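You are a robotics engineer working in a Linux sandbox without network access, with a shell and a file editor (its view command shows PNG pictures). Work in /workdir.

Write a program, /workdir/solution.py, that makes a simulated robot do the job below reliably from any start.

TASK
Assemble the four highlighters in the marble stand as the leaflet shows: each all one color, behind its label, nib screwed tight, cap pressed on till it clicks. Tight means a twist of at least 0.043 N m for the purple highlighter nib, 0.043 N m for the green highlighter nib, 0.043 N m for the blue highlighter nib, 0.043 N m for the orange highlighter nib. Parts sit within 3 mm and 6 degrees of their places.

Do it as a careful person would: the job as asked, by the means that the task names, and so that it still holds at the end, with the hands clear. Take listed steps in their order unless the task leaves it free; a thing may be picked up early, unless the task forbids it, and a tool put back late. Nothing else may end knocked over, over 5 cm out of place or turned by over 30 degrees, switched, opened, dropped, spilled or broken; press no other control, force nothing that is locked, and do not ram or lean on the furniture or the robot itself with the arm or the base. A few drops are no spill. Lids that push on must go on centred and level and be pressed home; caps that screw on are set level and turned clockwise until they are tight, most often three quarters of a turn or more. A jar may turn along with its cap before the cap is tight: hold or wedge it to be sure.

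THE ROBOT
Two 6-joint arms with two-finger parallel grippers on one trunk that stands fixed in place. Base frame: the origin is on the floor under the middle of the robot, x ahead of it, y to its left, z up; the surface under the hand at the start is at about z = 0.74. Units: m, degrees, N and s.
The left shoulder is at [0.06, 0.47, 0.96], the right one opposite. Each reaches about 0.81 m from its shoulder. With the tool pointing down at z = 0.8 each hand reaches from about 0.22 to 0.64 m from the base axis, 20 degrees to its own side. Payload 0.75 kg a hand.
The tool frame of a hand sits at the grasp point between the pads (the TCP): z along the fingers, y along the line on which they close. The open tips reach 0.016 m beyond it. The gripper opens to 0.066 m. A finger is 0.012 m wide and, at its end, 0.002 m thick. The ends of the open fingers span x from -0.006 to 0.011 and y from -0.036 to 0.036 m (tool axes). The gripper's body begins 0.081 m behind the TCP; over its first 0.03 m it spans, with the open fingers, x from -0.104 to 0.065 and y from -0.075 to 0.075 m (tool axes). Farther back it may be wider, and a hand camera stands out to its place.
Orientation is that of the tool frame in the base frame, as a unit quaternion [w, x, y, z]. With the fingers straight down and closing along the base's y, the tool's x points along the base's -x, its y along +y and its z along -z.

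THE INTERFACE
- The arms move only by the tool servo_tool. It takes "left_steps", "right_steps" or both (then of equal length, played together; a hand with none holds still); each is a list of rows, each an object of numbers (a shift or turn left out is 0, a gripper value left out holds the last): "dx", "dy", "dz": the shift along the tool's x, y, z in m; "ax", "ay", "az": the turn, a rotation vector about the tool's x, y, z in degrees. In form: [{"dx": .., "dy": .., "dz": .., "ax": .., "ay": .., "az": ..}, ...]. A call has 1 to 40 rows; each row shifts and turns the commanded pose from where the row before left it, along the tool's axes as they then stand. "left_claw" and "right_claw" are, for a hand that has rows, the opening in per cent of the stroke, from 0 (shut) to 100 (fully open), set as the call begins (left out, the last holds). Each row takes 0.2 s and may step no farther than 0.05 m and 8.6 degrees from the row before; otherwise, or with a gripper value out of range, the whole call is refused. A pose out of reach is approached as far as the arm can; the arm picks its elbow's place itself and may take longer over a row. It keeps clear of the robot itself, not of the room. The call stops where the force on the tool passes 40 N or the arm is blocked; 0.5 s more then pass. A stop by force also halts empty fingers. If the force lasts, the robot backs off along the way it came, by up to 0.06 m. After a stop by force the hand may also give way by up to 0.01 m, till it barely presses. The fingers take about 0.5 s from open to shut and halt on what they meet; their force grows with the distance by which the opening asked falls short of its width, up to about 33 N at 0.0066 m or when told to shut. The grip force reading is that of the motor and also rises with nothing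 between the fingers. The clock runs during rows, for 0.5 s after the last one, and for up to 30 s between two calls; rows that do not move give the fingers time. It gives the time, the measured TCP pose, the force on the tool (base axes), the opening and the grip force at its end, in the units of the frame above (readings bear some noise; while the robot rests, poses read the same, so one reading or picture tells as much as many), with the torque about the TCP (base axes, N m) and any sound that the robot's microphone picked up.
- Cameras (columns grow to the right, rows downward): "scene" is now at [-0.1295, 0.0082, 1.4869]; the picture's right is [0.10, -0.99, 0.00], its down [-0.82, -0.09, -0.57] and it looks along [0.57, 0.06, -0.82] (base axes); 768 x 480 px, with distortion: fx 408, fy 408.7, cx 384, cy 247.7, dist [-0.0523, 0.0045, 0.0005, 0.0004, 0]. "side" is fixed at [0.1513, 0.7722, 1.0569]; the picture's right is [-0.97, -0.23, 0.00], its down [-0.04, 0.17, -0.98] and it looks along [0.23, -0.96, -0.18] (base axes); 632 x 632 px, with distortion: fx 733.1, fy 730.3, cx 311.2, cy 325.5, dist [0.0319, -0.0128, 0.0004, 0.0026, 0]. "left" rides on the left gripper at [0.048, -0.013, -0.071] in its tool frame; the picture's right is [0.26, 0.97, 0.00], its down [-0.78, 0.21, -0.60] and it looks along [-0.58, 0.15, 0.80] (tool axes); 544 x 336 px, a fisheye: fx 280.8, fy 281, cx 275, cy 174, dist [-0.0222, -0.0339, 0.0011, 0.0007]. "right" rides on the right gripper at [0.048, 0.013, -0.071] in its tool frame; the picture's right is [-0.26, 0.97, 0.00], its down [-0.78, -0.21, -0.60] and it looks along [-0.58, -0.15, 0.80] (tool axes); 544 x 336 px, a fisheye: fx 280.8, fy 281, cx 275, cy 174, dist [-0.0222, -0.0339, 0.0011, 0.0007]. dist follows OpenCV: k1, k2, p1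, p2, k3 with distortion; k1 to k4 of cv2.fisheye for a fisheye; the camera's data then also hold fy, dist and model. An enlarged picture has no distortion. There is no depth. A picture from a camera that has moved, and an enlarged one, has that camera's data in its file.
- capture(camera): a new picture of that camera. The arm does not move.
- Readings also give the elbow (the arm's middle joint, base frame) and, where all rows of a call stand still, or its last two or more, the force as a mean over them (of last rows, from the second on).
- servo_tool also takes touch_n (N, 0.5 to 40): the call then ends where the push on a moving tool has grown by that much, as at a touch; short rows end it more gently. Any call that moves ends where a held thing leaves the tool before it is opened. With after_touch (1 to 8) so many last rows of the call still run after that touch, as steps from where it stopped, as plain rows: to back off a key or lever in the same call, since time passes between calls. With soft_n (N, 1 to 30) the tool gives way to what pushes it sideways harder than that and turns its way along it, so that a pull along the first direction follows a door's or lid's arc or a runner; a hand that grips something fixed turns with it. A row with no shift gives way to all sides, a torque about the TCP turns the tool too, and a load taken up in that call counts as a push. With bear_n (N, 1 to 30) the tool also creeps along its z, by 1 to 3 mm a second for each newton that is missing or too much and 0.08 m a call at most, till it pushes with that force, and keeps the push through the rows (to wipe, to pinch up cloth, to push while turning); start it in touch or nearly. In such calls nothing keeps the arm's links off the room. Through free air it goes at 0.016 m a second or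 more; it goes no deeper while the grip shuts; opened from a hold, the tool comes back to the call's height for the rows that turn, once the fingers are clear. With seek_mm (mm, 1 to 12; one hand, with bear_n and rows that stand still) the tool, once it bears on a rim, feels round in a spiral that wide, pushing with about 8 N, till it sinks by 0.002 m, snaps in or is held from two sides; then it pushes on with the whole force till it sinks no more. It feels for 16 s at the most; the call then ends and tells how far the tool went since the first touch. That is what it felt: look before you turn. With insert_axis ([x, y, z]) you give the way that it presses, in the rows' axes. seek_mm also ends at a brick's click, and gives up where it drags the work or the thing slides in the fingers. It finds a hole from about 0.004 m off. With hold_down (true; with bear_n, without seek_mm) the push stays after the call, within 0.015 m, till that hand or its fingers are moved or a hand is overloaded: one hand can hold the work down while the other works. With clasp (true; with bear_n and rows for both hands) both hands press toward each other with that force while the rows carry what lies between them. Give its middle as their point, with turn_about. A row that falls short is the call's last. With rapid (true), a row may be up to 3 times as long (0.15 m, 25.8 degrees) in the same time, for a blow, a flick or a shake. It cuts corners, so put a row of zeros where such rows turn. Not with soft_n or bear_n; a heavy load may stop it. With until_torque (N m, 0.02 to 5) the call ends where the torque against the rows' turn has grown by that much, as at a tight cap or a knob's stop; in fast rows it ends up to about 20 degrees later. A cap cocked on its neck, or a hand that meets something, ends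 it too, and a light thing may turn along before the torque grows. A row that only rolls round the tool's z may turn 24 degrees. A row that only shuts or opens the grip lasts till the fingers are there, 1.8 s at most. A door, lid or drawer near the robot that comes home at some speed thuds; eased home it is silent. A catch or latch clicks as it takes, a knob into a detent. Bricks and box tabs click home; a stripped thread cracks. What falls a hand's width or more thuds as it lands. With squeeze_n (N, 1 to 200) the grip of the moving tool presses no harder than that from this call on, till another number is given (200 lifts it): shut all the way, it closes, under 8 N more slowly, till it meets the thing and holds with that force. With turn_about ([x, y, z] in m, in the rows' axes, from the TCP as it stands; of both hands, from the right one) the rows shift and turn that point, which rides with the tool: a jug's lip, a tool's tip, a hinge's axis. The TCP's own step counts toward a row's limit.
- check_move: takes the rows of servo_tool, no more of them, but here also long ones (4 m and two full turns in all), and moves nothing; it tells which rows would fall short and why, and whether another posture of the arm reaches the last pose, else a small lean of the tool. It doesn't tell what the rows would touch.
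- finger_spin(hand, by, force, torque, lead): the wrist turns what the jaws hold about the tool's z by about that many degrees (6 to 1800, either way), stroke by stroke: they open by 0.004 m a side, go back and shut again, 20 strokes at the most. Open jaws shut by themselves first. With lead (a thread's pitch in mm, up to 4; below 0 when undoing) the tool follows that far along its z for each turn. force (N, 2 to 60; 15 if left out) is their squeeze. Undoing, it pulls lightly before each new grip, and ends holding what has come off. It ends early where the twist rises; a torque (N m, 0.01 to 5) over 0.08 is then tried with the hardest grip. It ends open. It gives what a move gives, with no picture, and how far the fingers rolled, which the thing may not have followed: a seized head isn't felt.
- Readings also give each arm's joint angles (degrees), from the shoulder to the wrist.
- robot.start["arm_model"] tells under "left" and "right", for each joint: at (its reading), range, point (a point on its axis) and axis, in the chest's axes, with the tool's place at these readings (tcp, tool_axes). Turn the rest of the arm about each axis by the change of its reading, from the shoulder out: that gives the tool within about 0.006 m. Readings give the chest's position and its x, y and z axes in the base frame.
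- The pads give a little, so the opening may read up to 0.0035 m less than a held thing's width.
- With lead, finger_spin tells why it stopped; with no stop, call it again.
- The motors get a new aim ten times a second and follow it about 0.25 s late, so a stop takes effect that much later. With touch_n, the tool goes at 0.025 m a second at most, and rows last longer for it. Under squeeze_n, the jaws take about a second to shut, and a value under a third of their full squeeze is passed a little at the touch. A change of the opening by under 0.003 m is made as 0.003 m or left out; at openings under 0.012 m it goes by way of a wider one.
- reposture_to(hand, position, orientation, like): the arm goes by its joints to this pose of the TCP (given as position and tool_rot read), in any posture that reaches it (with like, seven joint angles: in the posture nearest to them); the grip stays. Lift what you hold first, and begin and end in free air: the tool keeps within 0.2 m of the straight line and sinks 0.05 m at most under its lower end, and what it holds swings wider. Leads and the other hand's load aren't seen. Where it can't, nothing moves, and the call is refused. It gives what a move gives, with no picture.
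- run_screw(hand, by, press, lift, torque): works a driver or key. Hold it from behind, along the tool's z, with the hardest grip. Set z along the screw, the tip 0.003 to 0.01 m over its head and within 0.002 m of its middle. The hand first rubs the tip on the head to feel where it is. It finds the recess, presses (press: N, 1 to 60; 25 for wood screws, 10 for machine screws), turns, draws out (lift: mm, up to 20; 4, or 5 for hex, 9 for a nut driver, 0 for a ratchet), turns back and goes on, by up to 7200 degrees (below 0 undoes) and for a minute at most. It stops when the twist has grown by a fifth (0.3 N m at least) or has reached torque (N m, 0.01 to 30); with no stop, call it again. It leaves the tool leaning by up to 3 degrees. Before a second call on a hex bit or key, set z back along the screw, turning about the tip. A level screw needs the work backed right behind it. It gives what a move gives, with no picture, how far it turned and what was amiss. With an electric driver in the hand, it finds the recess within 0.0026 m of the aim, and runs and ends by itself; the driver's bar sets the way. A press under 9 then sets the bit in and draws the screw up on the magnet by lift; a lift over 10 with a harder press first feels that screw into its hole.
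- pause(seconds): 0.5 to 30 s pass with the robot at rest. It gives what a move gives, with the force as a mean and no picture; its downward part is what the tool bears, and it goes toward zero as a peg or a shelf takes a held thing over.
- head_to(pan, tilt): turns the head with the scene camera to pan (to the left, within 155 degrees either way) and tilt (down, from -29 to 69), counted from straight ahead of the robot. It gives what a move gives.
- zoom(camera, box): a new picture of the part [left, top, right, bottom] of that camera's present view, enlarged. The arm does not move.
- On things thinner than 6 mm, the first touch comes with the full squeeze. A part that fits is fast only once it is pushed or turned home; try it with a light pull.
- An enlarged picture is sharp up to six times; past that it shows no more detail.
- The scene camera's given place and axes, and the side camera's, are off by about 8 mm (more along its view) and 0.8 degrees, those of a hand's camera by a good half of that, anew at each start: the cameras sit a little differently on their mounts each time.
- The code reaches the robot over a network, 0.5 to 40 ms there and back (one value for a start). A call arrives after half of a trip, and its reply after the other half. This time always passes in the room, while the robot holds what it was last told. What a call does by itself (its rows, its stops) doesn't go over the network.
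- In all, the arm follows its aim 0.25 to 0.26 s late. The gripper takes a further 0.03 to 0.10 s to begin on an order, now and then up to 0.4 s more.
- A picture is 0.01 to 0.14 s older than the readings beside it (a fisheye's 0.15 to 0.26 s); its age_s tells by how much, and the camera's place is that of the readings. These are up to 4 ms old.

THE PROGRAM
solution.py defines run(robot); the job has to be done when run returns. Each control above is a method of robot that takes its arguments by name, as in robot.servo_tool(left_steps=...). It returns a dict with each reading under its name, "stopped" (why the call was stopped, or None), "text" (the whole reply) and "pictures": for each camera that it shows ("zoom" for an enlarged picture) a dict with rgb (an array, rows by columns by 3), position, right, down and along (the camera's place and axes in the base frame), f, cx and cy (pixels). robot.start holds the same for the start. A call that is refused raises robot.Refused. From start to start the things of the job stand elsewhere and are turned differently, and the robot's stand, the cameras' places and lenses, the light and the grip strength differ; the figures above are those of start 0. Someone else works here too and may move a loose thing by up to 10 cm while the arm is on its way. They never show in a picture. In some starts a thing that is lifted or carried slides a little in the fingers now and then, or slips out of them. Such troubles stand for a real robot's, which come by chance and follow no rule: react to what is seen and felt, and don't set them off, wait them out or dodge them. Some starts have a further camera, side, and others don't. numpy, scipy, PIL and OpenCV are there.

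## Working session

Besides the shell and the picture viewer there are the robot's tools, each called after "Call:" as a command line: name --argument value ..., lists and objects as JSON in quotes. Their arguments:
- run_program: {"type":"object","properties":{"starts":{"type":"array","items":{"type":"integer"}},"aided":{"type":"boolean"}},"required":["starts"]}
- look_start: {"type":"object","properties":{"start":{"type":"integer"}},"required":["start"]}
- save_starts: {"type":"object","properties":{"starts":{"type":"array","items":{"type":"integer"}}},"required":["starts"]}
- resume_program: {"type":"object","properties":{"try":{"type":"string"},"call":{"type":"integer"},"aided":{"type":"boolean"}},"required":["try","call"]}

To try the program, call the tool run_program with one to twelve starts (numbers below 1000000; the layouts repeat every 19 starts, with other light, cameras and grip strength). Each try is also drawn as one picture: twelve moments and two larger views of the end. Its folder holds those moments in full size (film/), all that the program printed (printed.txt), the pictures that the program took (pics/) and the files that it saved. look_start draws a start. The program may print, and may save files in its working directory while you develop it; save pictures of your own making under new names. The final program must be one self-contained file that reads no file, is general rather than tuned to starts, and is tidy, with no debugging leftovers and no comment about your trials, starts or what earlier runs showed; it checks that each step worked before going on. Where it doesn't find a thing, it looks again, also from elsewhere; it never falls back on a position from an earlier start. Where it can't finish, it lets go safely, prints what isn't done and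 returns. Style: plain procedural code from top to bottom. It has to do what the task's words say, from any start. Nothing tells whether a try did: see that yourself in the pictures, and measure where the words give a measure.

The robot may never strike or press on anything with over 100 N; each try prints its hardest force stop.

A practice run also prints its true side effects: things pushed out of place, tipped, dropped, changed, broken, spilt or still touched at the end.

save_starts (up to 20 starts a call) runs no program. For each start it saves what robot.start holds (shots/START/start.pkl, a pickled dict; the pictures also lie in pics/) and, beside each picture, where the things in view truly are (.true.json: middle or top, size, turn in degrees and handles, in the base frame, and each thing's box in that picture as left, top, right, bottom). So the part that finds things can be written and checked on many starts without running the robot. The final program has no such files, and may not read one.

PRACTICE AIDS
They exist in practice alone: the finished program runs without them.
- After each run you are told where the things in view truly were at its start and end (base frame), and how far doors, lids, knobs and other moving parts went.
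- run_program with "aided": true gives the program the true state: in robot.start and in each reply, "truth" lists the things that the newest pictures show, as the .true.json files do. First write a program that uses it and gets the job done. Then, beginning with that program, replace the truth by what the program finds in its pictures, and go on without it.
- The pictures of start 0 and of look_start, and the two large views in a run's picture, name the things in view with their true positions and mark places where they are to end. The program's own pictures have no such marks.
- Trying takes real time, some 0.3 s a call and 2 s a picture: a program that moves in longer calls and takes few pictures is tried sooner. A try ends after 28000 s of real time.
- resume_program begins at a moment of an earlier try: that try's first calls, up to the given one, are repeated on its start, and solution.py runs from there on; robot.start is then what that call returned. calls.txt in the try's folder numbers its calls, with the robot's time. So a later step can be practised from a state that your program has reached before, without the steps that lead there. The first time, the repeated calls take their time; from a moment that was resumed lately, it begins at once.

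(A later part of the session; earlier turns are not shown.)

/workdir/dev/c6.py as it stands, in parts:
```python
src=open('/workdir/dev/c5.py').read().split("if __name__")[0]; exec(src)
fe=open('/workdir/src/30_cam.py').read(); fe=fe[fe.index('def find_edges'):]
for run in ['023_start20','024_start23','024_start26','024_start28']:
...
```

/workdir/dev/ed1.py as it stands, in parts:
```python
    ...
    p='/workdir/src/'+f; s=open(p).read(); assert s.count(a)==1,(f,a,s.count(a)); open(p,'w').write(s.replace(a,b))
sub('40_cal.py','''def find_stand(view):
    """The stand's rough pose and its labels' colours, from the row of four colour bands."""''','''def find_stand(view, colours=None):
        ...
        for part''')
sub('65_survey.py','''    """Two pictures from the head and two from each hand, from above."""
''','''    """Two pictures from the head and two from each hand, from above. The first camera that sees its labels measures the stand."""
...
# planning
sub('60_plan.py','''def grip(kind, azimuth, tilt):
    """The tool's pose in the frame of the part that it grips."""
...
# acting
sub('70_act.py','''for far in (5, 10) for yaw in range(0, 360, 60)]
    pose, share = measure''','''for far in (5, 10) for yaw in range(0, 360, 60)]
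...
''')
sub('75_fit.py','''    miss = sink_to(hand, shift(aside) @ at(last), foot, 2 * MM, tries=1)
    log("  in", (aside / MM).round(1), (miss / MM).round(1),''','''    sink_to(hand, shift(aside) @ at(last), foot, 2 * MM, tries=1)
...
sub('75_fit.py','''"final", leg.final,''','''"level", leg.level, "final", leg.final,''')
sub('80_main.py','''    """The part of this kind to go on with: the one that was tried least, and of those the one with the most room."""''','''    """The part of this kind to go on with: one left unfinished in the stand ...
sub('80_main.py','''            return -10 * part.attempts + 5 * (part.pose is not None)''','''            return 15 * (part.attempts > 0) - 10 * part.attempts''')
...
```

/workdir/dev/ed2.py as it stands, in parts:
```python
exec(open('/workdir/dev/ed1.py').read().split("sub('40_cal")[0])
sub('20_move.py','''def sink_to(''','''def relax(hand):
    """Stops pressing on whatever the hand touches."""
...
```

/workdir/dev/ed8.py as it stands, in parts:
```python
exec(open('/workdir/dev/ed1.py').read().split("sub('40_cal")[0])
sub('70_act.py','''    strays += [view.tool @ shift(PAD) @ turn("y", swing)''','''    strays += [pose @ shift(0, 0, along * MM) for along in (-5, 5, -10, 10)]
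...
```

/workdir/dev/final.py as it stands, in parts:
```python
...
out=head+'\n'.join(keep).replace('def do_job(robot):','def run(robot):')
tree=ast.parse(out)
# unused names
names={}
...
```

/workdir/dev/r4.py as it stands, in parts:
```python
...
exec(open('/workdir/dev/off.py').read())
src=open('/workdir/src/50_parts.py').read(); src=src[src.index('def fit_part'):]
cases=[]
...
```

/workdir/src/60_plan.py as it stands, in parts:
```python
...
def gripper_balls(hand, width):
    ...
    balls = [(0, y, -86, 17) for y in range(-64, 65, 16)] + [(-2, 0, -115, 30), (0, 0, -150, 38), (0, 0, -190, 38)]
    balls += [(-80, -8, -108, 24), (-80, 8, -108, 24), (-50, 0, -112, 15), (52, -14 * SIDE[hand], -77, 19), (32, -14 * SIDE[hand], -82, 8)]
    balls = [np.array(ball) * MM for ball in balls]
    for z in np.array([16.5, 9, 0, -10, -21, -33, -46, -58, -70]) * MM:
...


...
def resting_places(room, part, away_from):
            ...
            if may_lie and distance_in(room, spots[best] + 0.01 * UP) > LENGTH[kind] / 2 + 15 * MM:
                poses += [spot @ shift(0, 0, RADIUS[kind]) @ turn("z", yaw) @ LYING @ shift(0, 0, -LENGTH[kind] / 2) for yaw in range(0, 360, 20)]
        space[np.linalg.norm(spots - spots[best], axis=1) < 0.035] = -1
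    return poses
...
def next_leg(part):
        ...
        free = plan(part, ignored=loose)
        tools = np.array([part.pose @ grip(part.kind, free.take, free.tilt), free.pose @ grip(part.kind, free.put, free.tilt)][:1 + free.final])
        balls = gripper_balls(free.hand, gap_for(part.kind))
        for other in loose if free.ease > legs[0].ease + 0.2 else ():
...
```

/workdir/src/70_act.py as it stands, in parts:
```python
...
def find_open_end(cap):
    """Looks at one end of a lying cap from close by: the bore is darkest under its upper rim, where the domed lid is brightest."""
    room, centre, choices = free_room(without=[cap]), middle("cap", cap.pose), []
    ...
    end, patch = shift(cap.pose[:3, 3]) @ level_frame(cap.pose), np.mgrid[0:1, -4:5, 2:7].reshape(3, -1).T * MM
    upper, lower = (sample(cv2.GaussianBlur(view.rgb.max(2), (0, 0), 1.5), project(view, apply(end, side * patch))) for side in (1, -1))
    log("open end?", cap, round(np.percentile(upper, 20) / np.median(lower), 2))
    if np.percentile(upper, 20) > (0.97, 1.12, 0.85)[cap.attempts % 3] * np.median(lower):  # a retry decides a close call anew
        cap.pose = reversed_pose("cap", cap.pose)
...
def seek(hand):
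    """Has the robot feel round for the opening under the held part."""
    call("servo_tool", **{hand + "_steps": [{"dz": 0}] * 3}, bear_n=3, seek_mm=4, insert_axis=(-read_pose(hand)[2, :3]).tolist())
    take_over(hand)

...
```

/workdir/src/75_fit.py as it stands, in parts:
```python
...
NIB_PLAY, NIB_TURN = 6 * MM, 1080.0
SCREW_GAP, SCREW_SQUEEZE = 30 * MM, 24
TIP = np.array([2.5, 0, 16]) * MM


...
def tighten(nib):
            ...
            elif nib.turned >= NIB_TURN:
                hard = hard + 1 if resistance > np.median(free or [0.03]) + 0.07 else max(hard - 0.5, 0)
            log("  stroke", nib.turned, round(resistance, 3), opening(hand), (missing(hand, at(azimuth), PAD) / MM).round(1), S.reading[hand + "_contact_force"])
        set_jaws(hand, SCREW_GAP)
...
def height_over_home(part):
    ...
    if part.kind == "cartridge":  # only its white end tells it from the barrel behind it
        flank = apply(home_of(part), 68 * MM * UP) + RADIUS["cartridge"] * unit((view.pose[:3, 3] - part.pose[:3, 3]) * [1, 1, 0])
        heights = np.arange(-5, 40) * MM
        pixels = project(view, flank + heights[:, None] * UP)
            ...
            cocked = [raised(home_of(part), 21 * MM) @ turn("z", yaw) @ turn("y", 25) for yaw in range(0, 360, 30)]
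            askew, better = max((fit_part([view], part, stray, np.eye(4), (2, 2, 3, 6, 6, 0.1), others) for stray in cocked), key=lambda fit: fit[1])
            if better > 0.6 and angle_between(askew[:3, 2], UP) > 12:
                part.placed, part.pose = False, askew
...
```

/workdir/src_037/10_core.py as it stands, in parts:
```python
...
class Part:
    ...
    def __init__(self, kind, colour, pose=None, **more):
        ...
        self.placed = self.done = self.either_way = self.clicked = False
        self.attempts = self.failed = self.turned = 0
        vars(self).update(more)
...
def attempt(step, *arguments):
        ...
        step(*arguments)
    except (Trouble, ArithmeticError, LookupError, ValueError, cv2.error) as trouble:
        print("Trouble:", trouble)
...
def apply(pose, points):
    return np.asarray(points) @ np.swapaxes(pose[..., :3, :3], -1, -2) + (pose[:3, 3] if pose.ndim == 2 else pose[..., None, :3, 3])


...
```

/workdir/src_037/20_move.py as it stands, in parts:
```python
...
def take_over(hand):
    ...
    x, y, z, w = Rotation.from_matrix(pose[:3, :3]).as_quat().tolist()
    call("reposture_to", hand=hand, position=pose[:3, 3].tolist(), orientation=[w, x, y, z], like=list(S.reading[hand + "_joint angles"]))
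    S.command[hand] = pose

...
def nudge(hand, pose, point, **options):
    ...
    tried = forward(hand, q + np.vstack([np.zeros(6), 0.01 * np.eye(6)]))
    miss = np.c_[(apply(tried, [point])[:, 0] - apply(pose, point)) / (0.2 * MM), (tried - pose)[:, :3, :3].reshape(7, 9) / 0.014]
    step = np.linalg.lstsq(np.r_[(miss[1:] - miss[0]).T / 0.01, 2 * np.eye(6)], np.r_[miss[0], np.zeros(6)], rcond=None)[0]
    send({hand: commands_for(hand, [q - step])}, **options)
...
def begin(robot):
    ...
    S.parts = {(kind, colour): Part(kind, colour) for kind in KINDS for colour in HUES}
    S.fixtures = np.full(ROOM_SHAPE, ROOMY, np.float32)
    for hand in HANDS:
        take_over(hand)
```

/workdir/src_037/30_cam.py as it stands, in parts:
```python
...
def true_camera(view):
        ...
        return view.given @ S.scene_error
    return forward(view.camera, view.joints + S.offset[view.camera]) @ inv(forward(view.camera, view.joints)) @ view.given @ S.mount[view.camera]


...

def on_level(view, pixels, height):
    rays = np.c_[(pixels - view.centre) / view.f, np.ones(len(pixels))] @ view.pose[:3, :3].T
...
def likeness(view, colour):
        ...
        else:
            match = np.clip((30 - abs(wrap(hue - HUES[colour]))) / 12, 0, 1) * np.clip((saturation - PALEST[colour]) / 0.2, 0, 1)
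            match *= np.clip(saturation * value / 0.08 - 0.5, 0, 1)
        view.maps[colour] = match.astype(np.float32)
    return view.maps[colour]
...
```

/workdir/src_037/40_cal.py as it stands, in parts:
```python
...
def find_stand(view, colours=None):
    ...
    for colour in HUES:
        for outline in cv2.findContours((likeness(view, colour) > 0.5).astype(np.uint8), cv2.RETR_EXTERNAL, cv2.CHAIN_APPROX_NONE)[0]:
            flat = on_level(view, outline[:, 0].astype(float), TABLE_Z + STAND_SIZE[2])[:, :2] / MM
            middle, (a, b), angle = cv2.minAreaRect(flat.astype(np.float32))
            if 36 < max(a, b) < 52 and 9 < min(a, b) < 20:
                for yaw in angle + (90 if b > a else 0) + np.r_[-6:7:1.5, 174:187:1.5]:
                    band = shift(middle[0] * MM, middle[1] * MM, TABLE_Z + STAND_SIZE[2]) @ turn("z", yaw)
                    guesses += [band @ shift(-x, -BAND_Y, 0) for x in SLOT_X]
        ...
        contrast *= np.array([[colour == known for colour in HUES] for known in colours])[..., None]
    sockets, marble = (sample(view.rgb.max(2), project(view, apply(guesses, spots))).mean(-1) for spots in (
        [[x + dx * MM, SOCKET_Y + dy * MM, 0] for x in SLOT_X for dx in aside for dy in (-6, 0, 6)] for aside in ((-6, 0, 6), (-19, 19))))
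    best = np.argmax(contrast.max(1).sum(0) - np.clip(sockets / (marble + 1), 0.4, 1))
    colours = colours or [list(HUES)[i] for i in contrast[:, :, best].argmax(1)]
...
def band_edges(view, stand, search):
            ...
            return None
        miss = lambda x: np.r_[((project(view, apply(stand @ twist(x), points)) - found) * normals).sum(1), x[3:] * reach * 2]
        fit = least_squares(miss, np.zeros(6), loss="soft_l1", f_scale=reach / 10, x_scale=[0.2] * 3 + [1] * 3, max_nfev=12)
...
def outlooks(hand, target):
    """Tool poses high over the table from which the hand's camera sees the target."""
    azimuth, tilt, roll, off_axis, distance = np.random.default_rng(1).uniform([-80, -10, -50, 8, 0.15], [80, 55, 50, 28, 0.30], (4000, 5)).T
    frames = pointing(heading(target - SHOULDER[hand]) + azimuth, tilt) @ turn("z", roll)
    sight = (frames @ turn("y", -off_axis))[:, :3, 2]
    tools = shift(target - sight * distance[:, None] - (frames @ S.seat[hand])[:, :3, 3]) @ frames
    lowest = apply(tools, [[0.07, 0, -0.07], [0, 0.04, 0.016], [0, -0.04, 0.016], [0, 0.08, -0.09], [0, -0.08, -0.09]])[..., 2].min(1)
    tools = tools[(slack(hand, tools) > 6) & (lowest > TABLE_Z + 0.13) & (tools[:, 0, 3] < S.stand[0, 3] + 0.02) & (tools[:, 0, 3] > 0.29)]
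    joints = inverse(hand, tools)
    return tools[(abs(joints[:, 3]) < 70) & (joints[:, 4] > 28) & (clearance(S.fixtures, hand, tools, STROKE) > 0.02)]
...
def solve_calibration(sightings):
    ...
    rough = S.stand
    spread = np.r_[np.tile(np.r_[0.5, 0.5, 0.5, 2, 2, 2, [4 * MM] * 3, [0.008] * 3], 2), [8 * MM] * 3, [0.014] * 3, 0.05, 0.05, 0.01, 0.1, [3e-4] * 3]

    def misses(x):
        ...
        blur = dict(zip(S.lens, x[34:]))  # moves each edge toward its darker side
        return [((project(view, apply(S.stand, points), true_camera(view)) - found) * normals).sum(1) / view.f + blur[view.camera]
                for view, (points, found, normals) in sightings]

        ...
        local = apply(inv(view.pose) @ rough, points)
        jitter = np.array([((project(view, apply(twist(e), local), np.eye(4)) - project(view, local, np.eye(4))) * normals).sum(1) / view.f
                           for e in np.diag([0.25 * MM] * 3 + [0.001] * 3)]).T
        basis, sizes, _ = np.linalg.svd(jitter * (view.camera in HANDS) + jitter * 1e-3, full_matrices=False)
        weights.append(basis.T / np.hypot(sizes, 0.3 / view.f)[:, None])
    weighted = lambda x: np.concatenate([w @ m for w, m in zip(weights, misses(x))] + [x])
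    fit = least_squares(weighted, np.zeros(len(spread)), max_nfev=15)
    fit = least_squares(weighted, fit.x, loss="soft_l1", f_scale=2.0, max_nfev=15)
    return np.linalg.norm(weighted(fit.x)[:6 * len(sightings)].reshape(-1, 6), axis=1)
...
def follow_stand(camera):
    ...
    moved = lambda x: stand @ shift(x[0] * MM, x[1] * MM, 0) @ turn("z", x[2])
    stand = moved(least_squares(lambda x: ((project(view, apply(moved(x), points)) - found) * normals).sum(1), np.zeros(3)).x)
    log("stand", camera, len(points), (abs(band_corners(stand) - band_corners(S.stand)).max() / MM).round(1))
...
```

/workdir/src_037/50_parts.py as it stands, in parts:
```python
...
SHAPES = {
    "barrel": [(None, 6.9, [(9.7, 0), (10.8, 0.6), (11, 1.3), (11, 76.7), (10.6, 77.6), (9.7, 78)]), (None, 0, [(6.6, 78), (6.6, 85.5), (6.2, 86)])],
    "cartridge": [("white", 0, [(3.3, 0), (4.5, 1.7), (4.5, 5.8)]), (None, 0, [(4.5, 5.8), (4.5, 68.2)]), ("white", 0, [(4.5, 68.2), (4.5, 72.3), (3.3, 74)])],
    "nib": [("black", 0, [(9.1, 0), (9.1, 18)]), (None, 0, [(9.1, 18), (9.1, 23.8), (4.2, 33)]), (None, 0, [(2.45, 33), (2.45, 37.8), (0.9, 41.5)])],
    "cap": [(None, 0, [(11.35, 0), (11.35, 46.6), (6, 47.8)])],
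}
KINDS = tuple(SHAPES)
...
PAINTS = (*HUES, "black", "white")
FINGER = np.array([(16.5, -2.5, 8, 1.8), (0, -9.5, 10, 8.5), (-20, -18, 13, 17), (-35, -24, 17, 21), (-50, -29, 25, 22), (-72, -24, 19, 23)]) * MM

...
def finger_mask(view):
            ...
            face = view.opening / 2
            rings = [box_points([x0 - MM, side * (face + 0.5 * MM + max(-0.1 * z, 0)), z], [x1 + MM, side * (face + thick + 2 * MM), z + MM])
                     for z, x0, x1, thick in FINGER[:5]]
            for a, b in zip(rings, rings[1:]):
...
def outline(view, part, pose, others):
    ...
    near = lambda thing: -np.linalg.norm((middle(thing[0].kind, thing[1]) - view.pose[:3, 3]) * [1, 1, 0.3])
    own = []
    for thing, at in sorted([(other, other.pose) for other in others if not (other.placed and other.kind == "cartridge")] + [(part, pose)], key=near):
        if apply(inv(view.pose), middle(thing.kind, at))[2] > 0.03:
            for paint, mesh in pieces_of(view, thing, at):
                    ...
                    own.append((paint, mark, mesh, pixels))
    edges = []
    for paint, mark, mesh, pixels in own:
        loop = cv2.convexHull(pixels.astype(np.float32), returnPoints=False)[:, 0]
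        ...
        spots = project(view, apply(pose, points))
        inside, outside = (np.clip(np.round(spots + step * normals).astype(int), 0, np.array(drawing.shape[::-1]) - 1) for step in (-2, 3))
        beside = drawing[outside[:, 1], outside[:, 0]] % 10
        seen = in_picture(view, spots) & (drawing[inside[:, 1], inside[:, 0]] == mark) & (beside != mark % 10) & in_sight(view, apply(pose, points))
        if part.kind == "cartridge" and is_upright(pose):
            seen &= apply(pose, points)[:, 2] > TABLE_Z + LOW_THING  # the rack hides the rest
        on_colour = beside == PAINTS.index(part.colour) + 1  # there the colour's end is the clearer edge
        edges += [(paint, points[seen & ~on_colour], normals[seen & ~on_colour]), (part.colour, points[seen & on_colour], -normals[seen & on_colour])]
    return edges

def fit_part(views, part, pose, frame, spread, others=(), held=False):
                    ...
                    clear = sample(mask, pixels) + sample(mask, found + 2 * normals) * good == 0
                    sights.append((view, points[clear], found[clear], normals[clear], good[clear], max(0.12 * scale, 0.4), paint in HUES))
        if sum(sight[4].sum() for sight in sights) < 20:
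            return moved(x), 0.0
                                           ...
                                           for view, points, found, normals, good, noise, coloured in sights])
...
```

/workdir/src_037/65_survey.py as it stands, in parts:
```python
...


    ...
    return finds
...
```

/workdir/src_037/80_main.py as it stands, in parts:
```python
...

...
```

```bash
cd /workdir && cat > dev/ed9.py <<'E'
exec(open('/workdir/dev/ed1.py').read().split("sub('40_cal")[0])
sub('10_core.py','''    return np.asarray(points) @ np.swapaxes(pose[..., :3, :3], -1, -2) + (pose[:3, 3] if pose.ndim == 2 else pose[..., None, :3, 3])
''','''    origin = pose[:3, 3] if pose.ndim == 2 else pose[..., None, :3, 3]
    return np.asarray(points) @ np.swapaxes(pose[..., :3, :3], -1, -2) + origin
''')
sub('10_core.py','''(Trouble, ArithmeticError, LookupError, ValueError, cv2.error)''','''(Trouble, ArithmeticError, LookupError, TypeError, ValueError, cv2.error)''')
sub('20_move.py','''    call("reposture_to", hand=hand, position=pose[:3, 3].tolist(), orientation=[w, x, y, z], like=list(S.reading[hand + "_joint angles"]))
''','''    posture = list(S.reading[hand + "_joint angles"])
    call("reposture_to", hand=hand, position=pose[:3, 3].tolist(), orientation=[w, x, y, z], like=posture)
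''')
sub('20_move.py','''    miss = np.c_[(apply(tried, [point])[:, 0] - apply(pose, point)) / (0.2 * MM), (tried - pose)[:, :3, :3].reshape(7, 9) / 0.014]
''','''    aside = apply(tried, [point])[:, 0] - apply(pose, point)
    miss = np.c_[aside / (0.2 * MM), (tried - pose)[:, :3, :3].reshape(7, 9) / 0.014]
''')
sub('20_move.py','''    S.fixtures = np.full(ROOM_SHAPE, ROOMY, np.float32)
    for hand in HANDS:
        take_over(hand)
''','''    S.fixtures, S.bare = np.full(ROOM_SHAPE, ROOMY, np.float32), np.zeros((0, 3))
    for hand in HANDS:
        attempt(take_over, hand)
''')
sub('30_cam.py','''    return forward(view.camera, view.joints + S.offset[view.camera]) @ inv(forward(view.camera, view.joints)) @ view.given @ S.mount[view.camera]
''','''    hand = view.camera
    return forward(hand, view.joints + S.offset[hand]) @ inv(forward(hand, view.joints)) @ view.given @ S.mount[hand]
''')
sub('30_cam.py','''            match = np.clip((30 - abs(wrap(hue - HUES[colour]))) / 12, 0, 1) * np.clip((saturation - PALEST[colour]) / 0.2, 0, 1)
            match *= np.clip(saturation * value / 0.08 - 0.5, 0, 1)
''','''            match = np.clip((30 - abs(wrap(hue - HUES[colour]))) / 12, 0, 1)
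            match *= np.clip((saturation - PALEST[colour]) / 0.2, 0, 1) * np.clip(saturation * value / 0.08 - 0.5, 0, 1)
''')
sub('40_cal.py','''        for outline in cv2.findContours((likeness(view, colour) > 0.5).astype(np.uint8), cv2.RETR_EXTERNAL, cv2.CHAIN_APPROX_NONE)[0]:
            flat = on_level(view, outline[:, 0].astype(float),''','''        patches = (likeness(view, colour) > 0.5).astype(np.uint8)
        for contour in cv2.findContours(patches, cv2.RETR_EXTERNAL, cv2.CHAIN_APPROX_NONE)[0]:
            flat = on_level(view, contour[:, 0].astype(float),''')
sub('40_cal.py','''            middle, (a, b), angle = cv2.minAreaRect''','''            centre, (a, b), angle = cv2.minAreaRect''')
sub('40_cal.py','''shift(middle[0] * MM, middle[1] * MM, TABLE_Z''','''shift(centre[0] * MM, centre[1] * MM, TABLE_Z''')
sub('40_cal.py','''    sockets, marble = (sample(view.rgb.max(2), project(view, apply(guesses, spots))).mean(-1) for spots in (
        [[x + dx * MM, SOCKET_Y + dy * MM, 0] for x in SLOT_X for dx in aside for dy in (-6, 0, 6)] for aside in ((-6, 0, 6), (-19, 19))))
''','''    probes = ([[x + dx * MM, SOCKET_Y + dy * MM, 0] for x in SLOT_X for dx in aside for dy in (-6, 0, 6)]
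              for aside in ((-6, 0, 6), (-19, 19)))
    sockets, marble = (sample(view.rgb.max(2), project(view, apply(guesses, spots))).mean(-1) for spots in probes)
''')
sub('40_cal.py','''    azimuth, tilt, roll, off_axis, distance = np.random.default_rng(1).uniform([-80, -10, -50, 8, 0.15], [80, 55, 50, 28, 0.30], (4000, 5)).T
''','''    choices = np.random.default_rng(1).uniform([-80, -10, -50, 8, 0.15], [80, 55, 50, 28, 0.30], (4000, 5))
    azimuth, tilt, roll, off_axis, distance = choices.T
''')
sub('40_cal.py','''    lowest = apply(tools, [[0.07, 0, -0.07], [0, 0.04, 0.016], [0, -0.04, 0.016], [0, 0.08, -0.09], [0, -0.08, -0.09]])[..., 2].min(1)
    tools = tools[(slack(hand, tools) > 6) & (lowest > TABLE_Z + 0.13) & (tools[:, 0, 3] < S.stand[0, 3] + 0.02) & (tools[:, 0, 3] > 0.29)]
''','''    corners = [[0.07, 0, -0.07], [0, 0.04, 0.016], [0, -0.04, 0.016], [0, 0.08, -0.09], [0, -0.08, -0.09]]
    lowest, ahead = apply(tools, corners)[..., 2].min(1), tools[:, 0, 3]
    tools = tools[(slack(hand, tools) > 6) & (lowest > TABLE_Z + 0.13) & (ahead < S.stand[0, 3] + 0.02) & (ahead > 0.29)]
''')
sub('40_cal.py','''    spread = np.r_[np.tile(np.r_[0.5, 0.5, 0.5, 2, 2, 2, [4 * MM] * 3, [0.008] * 3], 2), [8 * MM] * 3, [0.014] * 3, 0.05, 0.05, 0.01, 0.1, [3e-4] * 3]
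''','''    arm = np.r_[0.5, 0.5, 0.5, 2, 2, 2, [4 * MM] * 3, [0.008] * 3]  # how far its joints and its camera may be off
    head, stand, edges = np.r_[[8 * MM] * 3, [0.014] * 3], [0.05, 0.05, 0.01, 0.1], [3e-4] * 3
    spread = np.r_[arm, arm, head, stand, edges]
''')
sub('40_cal.py','''        return [((project(view, apply(S.stand, points), true_camera(view)) - found) * normals).sum(1) / view.f + blur[view.camera]
                for view''','''        return [off_edges(view, apply(S.stand, points), found, normals, true_camera(view)) / view.f + blur[view.camera]
                for view''')
sub('40_cal.py','''        jitter = np.array([((project(view, apply(twist(e), local), np.eye(4)) - project(view, local, np.eye(4))) * normals).sum(1) / view.f
''','''        pixels = project(view, local, np.eye(4))
        jitter = np.array([off_edges(view, apply(twist(e), local), pixels, normals, np.eye(4)) / view.f
''')
sub('40_cal.py','''np.r_[((project(view, apply(stand @ twist(x), points)) - found) * normals).sum(1), x[3:] * reach * 2]''','''np.r_[off_edges(view, apply(stand @ twist(x), points), found, normals), x[3:] * reach * 2]''')
sub('40_cal.py','''lambda x: ((project(view, apply(moved(x), points)) - found) * normals).sum(1), np.zeros(3))''','''lambda x: off_edges(view, apply(moved(x), points), found, normals), np.zeros(3))''')
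sub('30_cam.py','''def on_level(view''','''def off_edges(view, points, edges, normals, pose=None):
    """By how many pixels the points show beyond these edges."""
    return ((project(view, points, pose) - edges) * normals).sum(1)


def on_level(view''')
sub('50_parts.py','''(9.7, 78)]), (None, 0, [(6.6, 78)''','''(9.7, 78)]),
               (None, 0, [(6.6, 78)''')
sub('50_parts.py','''(4.5, 5.8)]), (None, 0, [(4.5, 5.8), (4.5, 68.2)]), ("white"''','''(4.5, 5.8)]),
                  (None, 0, [(4.5, 5.8), (4.5, 68.2)]),
                  ("white"''')
sub('50_parts.py','''(9.1, 18)]), (None, 0, [(9.1, 18), (9.1, 23.8), (4.2, 33)]), (None''','''(9.1, 18)]),
            (None, 0, [(9.1, 18), (9.1, 23.8), (4.2, 33)]),
            (None''')
sub('50_parts.py','''FINGER = np.array([(16.5, -2.5, 8, 1.8), (0, -9.5, 10, 8.5), (-20, -18, 13, 17), (-35, -24, 17, 21), (-50''','''# A finger's sections from its tip back: z, least and greatest x, and thickness, in the tool's frame.
FINGER = np.array([(16.5, -2.5, 8, 1.8), (0, -9.5, 10, 8.5), (-20, -18, 13, 17),
                   (-35, -24, 17, 21), (-50''')
sub('50_parts.py','''0)), z], [x1 + MM, side * (face + thick + 2 * MM), z + MM])
                     for z''','''0)), z],
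                                [x1 + MM, side * (face + thick + 2 * MM), z + MM]) for z''')
sub('50_parts.py','''    own = []
    for thing, at in sorted([(other, other.pose) for other in others if not (other.placed and other.kind == "cartridge")] + [(part, pose)], key=near):
''','''    things = [(other, other.pose) for other in others if not (other.placed and other.kind == "cartridge")]
    own = []
    for thing, at in sorted(things + [(part, pose)], key=near):
''')
sub('50_parts.py','''    edges = []
    for paint, mark''','''    edges, last_pixel = [], np.array(drawing.shape[::-1]) - 1
    for paint, mark''')
sub('50_parts.py','''astype(int), 0, np.array(drawing.shape[::-1]) - 1) for step''','''astype(int), 0, last_pixel) for step''')
sub('50_parts.py','''        seen = in_picture(view, spots) & (drawing[inside[:, 1], inside[:, 0]] == mark) & (beside != mark % 10) & in_sight(view, apply(pose, points))
''','''        seen = in_picture(view, spots) & in_sight(view, apply(pose, points))
        seen &= (drawing[inside[:, 1], inside[:, 0]] == mark) & (beside != mark % 10)
''')
sub('50_parts.py','''        edges += [(paint, points[seen & ~on_colour], normals[seen & ~on_colour]), (part.colour, points[seen & on_colour], -normals[seen & on_colour])]
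''','''        edges.append((paint, points[seen & ~on_colour], normals[seen & ~on_colour]))
        edges.append((part.colour, points[seen & on_colour], -normals[seen & on_colour]))
''')
sub('50_parts.py','''                    sights.append((view, points[clear], found[clear], normals[clear], good[clear], max(0.12 * scale, 0.4), paint in HUES))
''','''                    noise = max(0.12 * scale, 0.4)
                    sights.append((view, points[clear], found[clear], normals[clear], good[clear], noise, paint in HUES))
''')
sub('50_parts.py','''np.concatenate([((project(view, apply(moved(x), points)) - found) * normals).sum(1)[good] / noise + 2 * x[6] * coloured
                                           for view''','''np.concatenate([
            off_edges(view, apply(moved(x), points), found, normals)[good] / noise + 2 * x[6] * coloured
            for view''')
sub('60_plan.py','''(-50, 0, -112, 15), (52, -14 * SIDE[hand], -77, 19), (32, -14 * SIDE[hand], -82, 8)]
''','''(-50, 0, -112, 15)]
    balls += [(52, -14 * SIDE[hand], -77, 19), (32, -14 * SIDE[hand], -82, 8)]  # the camera on its mount
''')
sub('60_plan.py','''                poses += [spot @ shift(0, 0, RADIUS[kind]) @ turn("z", yaw) @ LYING @ shift(0, 0, -LENGTH[kind] / 2) for yaw in range(0, 360, 20)]
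''','''                lying = shift(0, 0, RADIUS[kind]) @ LYING @ shift(0, 0, -LENGTH[kind] / 2)
                poses += [spot @ turn("z", yaw) @ lying for yaw in range(0, 360, 20)]
''')
sub('60_plan.py','''        tools = np.array([part.pose @ grip(part.kind, free.take, free.tilt), free.pose @ grip(part.kind, free.put, free.tilt)][:1 + free.final])
''','''        ends = [(part.pose, free.take), (free.pose, free.put)] if free.final else [(part.pose, free.take)]
        tools = np.array([pose @ grip(part.kind, azimuth, free.tilt) for pose, azimuth in ends])
''')
sub('65_survey.py','''    """Two pictures from the head and two from each hand, from above. The first camera that sees its labels measures the stand."""''','''    """Two pictures from the head and two from each hand. The first camera that sees the labels measures the stand."""''')
sub('65_survey.py','''        inner = np.hstack([spine + share * radii * across for share in (-0.5, 0.5)] + [at + way * (r - 3 * MM) for at, way, r in tips] * 2)
        outer = np.hstack([spine + side * (radii + 4 * MM) * across for side in (-1, 1)] + [at + way * (r + 4 * MM) for at, way, r in tips] * 2)
''','''        inner, outer = (np.hstack([spine - aside * across, spine + aside * across] + [at + way * (r + out) for at, way, r in tips] * 2)
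                        for aside, out in ((radii / 2, -3 * MM), (radii + 4 * MM, 4 * MM)))
''')
sub('65_survey.py','''            collar = shown(view, np.maximum(likeness(view, "black"), likeness(view, colour)), foot + axis * [[4 * MM], [11 * MM]])[0]
            score *= 0.6 + 0.4 * collar.mean(1)
''','''            collar = np.maximum(likeness(view, "black"), likeness(view, colour))
            score *= 0.6 + 0.4 * shown(view, collar, foot + axis * [[4 * MM], [11 * MM]])[0].mean(1)
''')
sub('65_survey.py','''            bare |= binary_opening(seen & (np.linalg.norm(tints - table, axis=2) < 0.45 * np.linalg.norm(table)), np.ones((3, 3)))
''','''            alike = np.linalg.norm(tints - table, axis=2) < 0.45 * np.linalg.norm(table)
            bare |= binary_opening(seen & alike, np.ones((3, 3)))
''')
sub('65_survey.py','''    across = np.dstack([np.minimum(distance_transform_edt(heights <= z) * VOXEL, ROOMY).astype(np.float32) for z in np.arange(ROOM_SHAPE[2]) * VOXEL])
''','''    layers = [distance_transform_edt(heights <= z) * VOXEL for z in np.arange(ROOM_SHAPE[2]) * VOXEL]
    across = np.minimum(np.dstack(layers), ROOMY).astype(np.float32)
''')
sub('65_survey.py','''    standing, lying = (points[colour_share(views, colour, points + UP * up) > 0.5] for points, up in ((standing, centre), (lying, 0)))
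''','''    standing = standing[colour_share(views, colour, standing + UP * centre) > 0.5]
    lying = lying[colour_share(views, colour, lying) > 0.5]
''')
sub('65_survey.py','''    return np.concatenate([shift(standing), (shift(lying)[:, None] @ turn("z", yaws) @ LYING @ shift(0, 0, -centre)).reshape(-1, 4, 4)])
''','''    lying = shift(lying)[:, None] @ turn("z", yaws) @ LYING @ shift(0, 0, -centre)
    return np.concatenate([shift(standing), lying.reshape(-1, 4, 4)])
''')
sub('65_survey.py','''        alike = (np.linalg.norm(middle(kind, poses) - middle(kind, pose), axis=1) < 0.012) & (poses[:, 2, 2].round() == pose[2, 2].round())
''','''        alike = np.linalg.norm(middle(kind, poses) - middle(kind, pose), axis=1) < 0.012
        alike &= poses[:, 2, 2].round() == pose[2, 2].round()
''')
sub('65_survey.py','''            part.pose, _ = fit_part(views, part, part.pose, level_frame(part.pose), resting_spread(part.pose), others_than(part))
''','''            frame, spread = level_frame(part.pose), resting_spread(part.pose)
            part.pose, _ = fit_part(views, part, part.pose, frame, spread, others_than(part))
''')
sub('70_act.py','''    """Looks at one end of a lying cap from close by: the bore is darkest under its upper rim, where the domed lid is brightest."""''','''    """Looks at one end of a lying cap: the bore is darkest under its upper rim, where the domed lid is brightest."""''')
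sub('70_act.py','''    upper, lower = (sample(cv2.GaussianBlur(view.rgb.max(2), (0, 0), 1.5), project(view, apply(end, side * patch))) for side in (1, -1))
''','''    light = cv2.GaussianBlur(view.rgb.max(2), (0, 0), 1.5)
    upper, under = (sample(light, project(view, apply(end, side * patch))) for side in (1, -1))
''')
sub('70_act.py','''round(np.percentile(upper, 20) / np.median(lower), 2)''','''round(np.percentile(upper, 20) / np.median(under), 2)''')
sub('70_act.py','''[cap.attempts % 3] * np.median(lower)''','''[cap.attempts % 3] * np.median(under)''')
sub('70_act.py','''    call("servo_tool", **{hand + "_steps": [{"dz": 0}] * 3}, bear_n=3, seek_mm=4, insert_axis=(-read_pose(hand)[2, :3]).tolist())
''','''    down = (-read_pose(hand)[2, :3]).tolist()
    call("servo_tool", **{hand + "_steps": [{"dz": 0}] * 3}, bear_n=3, seek_mm=4, insert_axis=down)
''')
sub('75_fit.py','''        flank = apply(home_of(part), 68 * MM * UP) + RADIUS["cartridge"] * unit((view.pose[:3, 3] - part.pose[:3, 3]) * [1, 1, 0])
''','''        toward_camera = unit((view.pose[:3, 3] - part.pose[:3, 3]) * [1, 1, 0])
        flank = apply(home_of(part), 68 * MM * UP) + RADIUS["cartridge"] * toward_camera
''')
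sub('75_fit.py','''            askew, better = max((fit_part([view], part, stray, np.eye(4), (2, 2, 3, 6, 6, 0.1), others) for stray in cocked), key=lambda fit: fit[1])
''','''            askew, better = measure(view, part, cocked[0], np.eye(4), (2, 2, 3, 6, 6, 0.1), cocked[1:], others)
''')
sub('75_fit.py','''            if better > 0.6 and angle_between''','''            if better >= 0.6 and angle_between''')
sub('80_main.py','''        return np.clip(max(merits(room, hand, kind, [part.pose]).max() for hand in HANDS), 0, 0.9) - 10 * part.attempts + part.pose[2, 2] + 1
''','''        best = max(merits(room, hand, kind, [part.pose]).max() for hand in HANDS)
        return np.clip(best, 0, 0.9) + part.pose[2, 2] + 1 - 10 * part.attempts
''')
E
python3 dev/ed9.py && cat > /tmp/patch.py <<'E'
s=open('/workdir/dev/final.py').read()
s=s.replace("tree=ast.parse(out)\n","""old=out[out.index('class Part:'):out.index('class Trouble')]
out=out.replace(old,'').replace('def attempt(step','''def new_part(kind, colour, pose=None):
    \"\"\"A barrel, cartridge, nib or cap. Its pose is that of its lower end, and None while it is held or lost.\"\"\"
    return SimpleNamespace(name=f"the {colour} {kind}", kind=kind, colour=colour, pose=pose, origin=None,
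                           placed=False, done=False, either_way=False, clicked=False, attempts=0, failed=0, turned=0)


def attempt(step''')
out=re.sub(r'\\bPart\\(','new_part(',out)
out=re.sub(r'\\{(part|cap|nib)\\}',r'{\\1.name}',out)
for a,b in (('str(part)','part.name'),('and part not in parts]','and all(part is not one for one in parts)]')):
    assert out.count(a)==1,a
    out=out.replace(a,b)
tree=ast.parse(out)
""")
open('/workdir/dev/final.py','w').write(s)
E
python3 /tmp/patch.py; python3 dev/final.py; awk 'length($0)>128 {print NR": "$0}' solution.py; grep -n " in parts\| in loose\|== part\|part ==\|\.index(\|in stack_of\|in others" solution.py
```

```text
unused _
unused _
undefined []
1787 lines; longest 135
1084:         inner, outer = (np.hstack([spine - aside * across, spine + aside * across] + [at + way * (r + out) for at, way, r in tips] * 2)
644:        for part in others_than():
738:    return [part for part in S.parts.values() if part.pose is not None and all(part is not one for one in parts)]
751:    things = [(other, other.pose) for other in others if not (other.placed and other.kind == "cartridge")]
757:                mark = PAINTS.index(paint) + (11 if thing is part else 1)
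776:        on_colour = beside == PAINTS.index(part.colour) + 1  # there the colour's end is the clearer edge
883:    for part in others_than(*without):
994:        loose = [other for other in others_than(part) if not other.placed]
999:        for other in loose if free.ease > legs[0].ease + 0.2 else ():
1133:    for part in others_than():
1146:    for part in others_than():
1179:    for other in others_than(part):
1211:        if mark > least and part.pose is None and not any(overlaps(part.kind, pose, other) for other in others_than()):
1213:    for part in others_than():
1445:    return S.stand @ shift(SLOT_X[S.labels.index(colour)], SOCKET_Y, -SOCKET_DEPTH)
1449:    return [part for part in others_than() if part.colour == colour and part.placed]
1472:    others = [other for other in others_than(part) if other.colour != part.colour or other.kind != "cartridge"] + list(also)
1478:    for member in stack_of(part.colour):
1674:        others = [other for other in others_than(part) if other.colour != part.colour or other.kind == "barrel"]
1748:    before = KINDS[:KINDS.index(kind)]
```

```bash
cd /workdir && cat > dev/ed10.py <<'E'
exec(open('/workdir/dev/ed1.py').read().split("sub('40_cal")[0])
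sub('65_survey.py','''        inner, outer = (np.hstack([spine - aside * across, spine + aside * across] + [at + way * (r + out) for at, way, r in tips] * 2)
''','''        inner, outer = (np.hstack([spine - aside * across, spine + aside * across]
                                  + [at + way * (r + out) for at, way, r in tips] * 2)
''')
E
python3 dev/ed10.py; python3 dev/final.py; ls runs/039_start112 | head -20; sed -n '600,604p;990,994p' runs/039_start112/calls.txt | cut -c1-400; sed -n 1,75p solution.py
```

```text
unused _
unused _
undefined []
1788 lines; longest 128
calls.txt
film
film.png
log.txt
pics
printed.txt
solution.py
trace.pkl
600 872.3 s servo_tool
601 875.2 s servo_tool
602 876.1 s servo_tool
603 879.0 s servo_tool
604 879.8 s servo_tool
990 1356.0 s servo_tool
991 1356.9 s servo_tool
992 1357.8 s servo_tool
993 1358.7 s servo_tool
994 1359.4 s servo_tool
"""Assembles the four highlighters in the marble stand.

The arms and cameras are first calibrated on the stand's labels. The parts are then found by their colours and
shapes, and put in as the leaflet shows: barrels, cartridges, nibs, caps. Each part is measured before it is gripped,
in the fingers and in its place; a step that did not work is tried again after a new look at the table.
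"""

from types import SimpleNamespace

import cv2
import numpy as np
from scipy.ndimage import binary_dilation, binary_fill_holes, binary_opening, distance_transform_edt, gaussian_filter1d, label
from scipy.optimize import least_squares
from scipy.spatial.transform import Rotation

MM = 0.001
UP = np.array([0.0, 0.0, 1.0])
HANDS = ("left", "right")
OTHER = {"left": "right", "right": "left"}
SIDE = {"left": 1.0, "right": -1.0}

S = SimpleNamespace()  # all that the program knows about the robot and the table


class Trouble(Exception):
    """A step did not work out; the caller looks again and retries."""


def new_part(kind, colour, pose=None):
    """A barrel, cartridge, nib or cap. Its pose is that of its lower end, and None while it is held or lost."""
    return SimpleNamespace(name=f"the {colour} {kind}", kind=kind, colour=colour, pose=pose, origin=None,
                           placed=False, done=False, either_way=False, clicked=False, attempts=0, failed=0, turned=0)


def attempt(step, *arguments):
    """Runs a step and tells whether it worked."""
    try:
        step(*arguments)
    except (Trouble, ArithmeticError, LookupError, TypeError, ValueError, cv2.error) as trouble:
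        print("Trouble:", trouble)
        return False
    return True


# ---------------------------------------------------------------- geometry

def unit(v):
    return v / np.maximum(np.linalg.norm(v, axis=-1, keepdims=True), 1e-12)


def wrap(degrees):
    return (degrees + 180.0) % 360.0 - 180.0


def shift(*xyz):
    xyz = np.asarray(xyz[0] if len(xyz) == 1 else xyz, float)
    pose = np.tile(np.eye(4), xyz.shape[:-1] + (1, 1))
    pose[..., :3, 3] = xyz
    return pose


def raised(pose, height):
    return shift(0, 0, height) @ pose


def turn(axis, degrees):
    angle = np.radians(np.asarray(degrees, float))
    i, j = {"x": (1, 2), "y": (2, 0), "z": (0, 1)}[axis]
    pose = np.tile(np.eye(4), angle.shape + (1, 1))
    pose[..., i, i] = pose[..., j, j] = np.cos(angle)
    pose[..., j, i] = np.sin(angle)
    pose[..., i, j] = -np.sin(angle)
    return pose
```

```bash
cd /workdir && cat > dev/ed11.py <<'E'
exec(open('/workdir/dev/ed1.py').read().split("sub('40_cal")[0])
sub('10_core.py','self.attempts = self.failed = self.turned = 0','self.attempts = self.failed = self.turned = self.torque = 0')
sub('75_fit.py','''                hard = hard + 1 if resistance > np.median(free or [0.03]) + 0.07 else max(hard - 0.5, 0)
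''','''                nib.torque = resistance - np.median(free or [0.03])  # what there is beyond the wrist's own friction
                hard = hard + 1 if nib.torque > TIGHT else max(hard - 0.5, 0)
''')
sub('75_fit.py','''SCREW_GAP, SCREW_SQUEEZE = 30 * MM, 24
''','''SCREW_GAP, SCREW_SQUEEZE = 30 * MM, 24
TIGHT = 0.07  # N m, with a margin over the 0.043 that the task asks for
''')
sub('80_main.py','''    undone = [''','''    print("Twist on the nibs:", ", ".join(f"{colour} {S.parts['nib', colour].torque:.2f} N m" for colour in HUES))
    print("Caps that clicked:", ", ".join(colour for colour in HUES if S.parts["cap", colour].clicked) or "none")
    undone = [''')
E
python3 dev/ed11.py; sed -i 's/origin=None,/origin=None, torque=0.0,/' dev/final.py; python3 dev/final.py; sed -n '1735,1800p' solution.py; cp solution.py final_b.py
```

```text
unused _
unused _
undefined []
1792 lines; longest 128

# ---------------------------------------------------------------- the job

GAZES = ((0, 50), (12, 46), (-12, 54))
ATTEMPTS = 6


def free_hands():
    for hand in HANDS:
        if S.held[hand]:
            attempt(put_back, hand)
        attempt(withdraw, hand)


def next_part(kind):
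    """The part of this kind to go on with: one left unfinished in the stand, else the least tried with the most room."""
    before = KINDS[:KINDS.index(kind)]
    parts = [part for part in S.parts.values() if part.kind == kind and not part.done and part.attempts < ATTEMPTS
             and all(S.parts[other, part.colour].done for other in before)]

    def ease(part):
        if part.pose is None or part.placed:
            return 15 * (part.attempts > 0) - 10 * part.attempts
        room = free_room(without=[part])
        best = max(merits(room, hand, kind, [part.pose]).max() for hand in HANDS)
        return np.clip(best, 0, 0.9) + part.pose[2, 2] + 1 - 10 * part.attempts

    return max(parts, key=ease, default=None)


def assemble_all():
    """The leaflet's steps in their order: barrels, cartridges, nibs, caps."""
    for kind in KINDS:
        while part := next_part(kind):
            if not attempt(assemble, part):
                part.attempts += 1
                free_hands()
                attempt(survey, 0.04 * (part.attempts % 3 - 1))


def finish():
    free_hands()
    attempt(park)
    print("Twist on the nibs:", ", ".join(f"{colour} {S.parts['nib', colour].torque:.2f} N m" for colour in HUES))
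    print("Caps that clicked:", ", ".join(colour for colour in HUES if S.parts["cap", colour].clicked) or "none")
    undone = [part.name for part in S.parts.values() if not part.done]
    print("Not done: " + ", ".join(undone) if undone else "All four highlighters are assembled.")


def run(robot):
    begin(robot)
    if any(attempt(calibrate, pan, tilt) for pan, tilt in GAZES):
        for lean in (0, 0.04, -0.04):
            if attempt(survey, lean) and len(others_than()) == len(S.parts):
                break
        assemble_all()
    finish()
```

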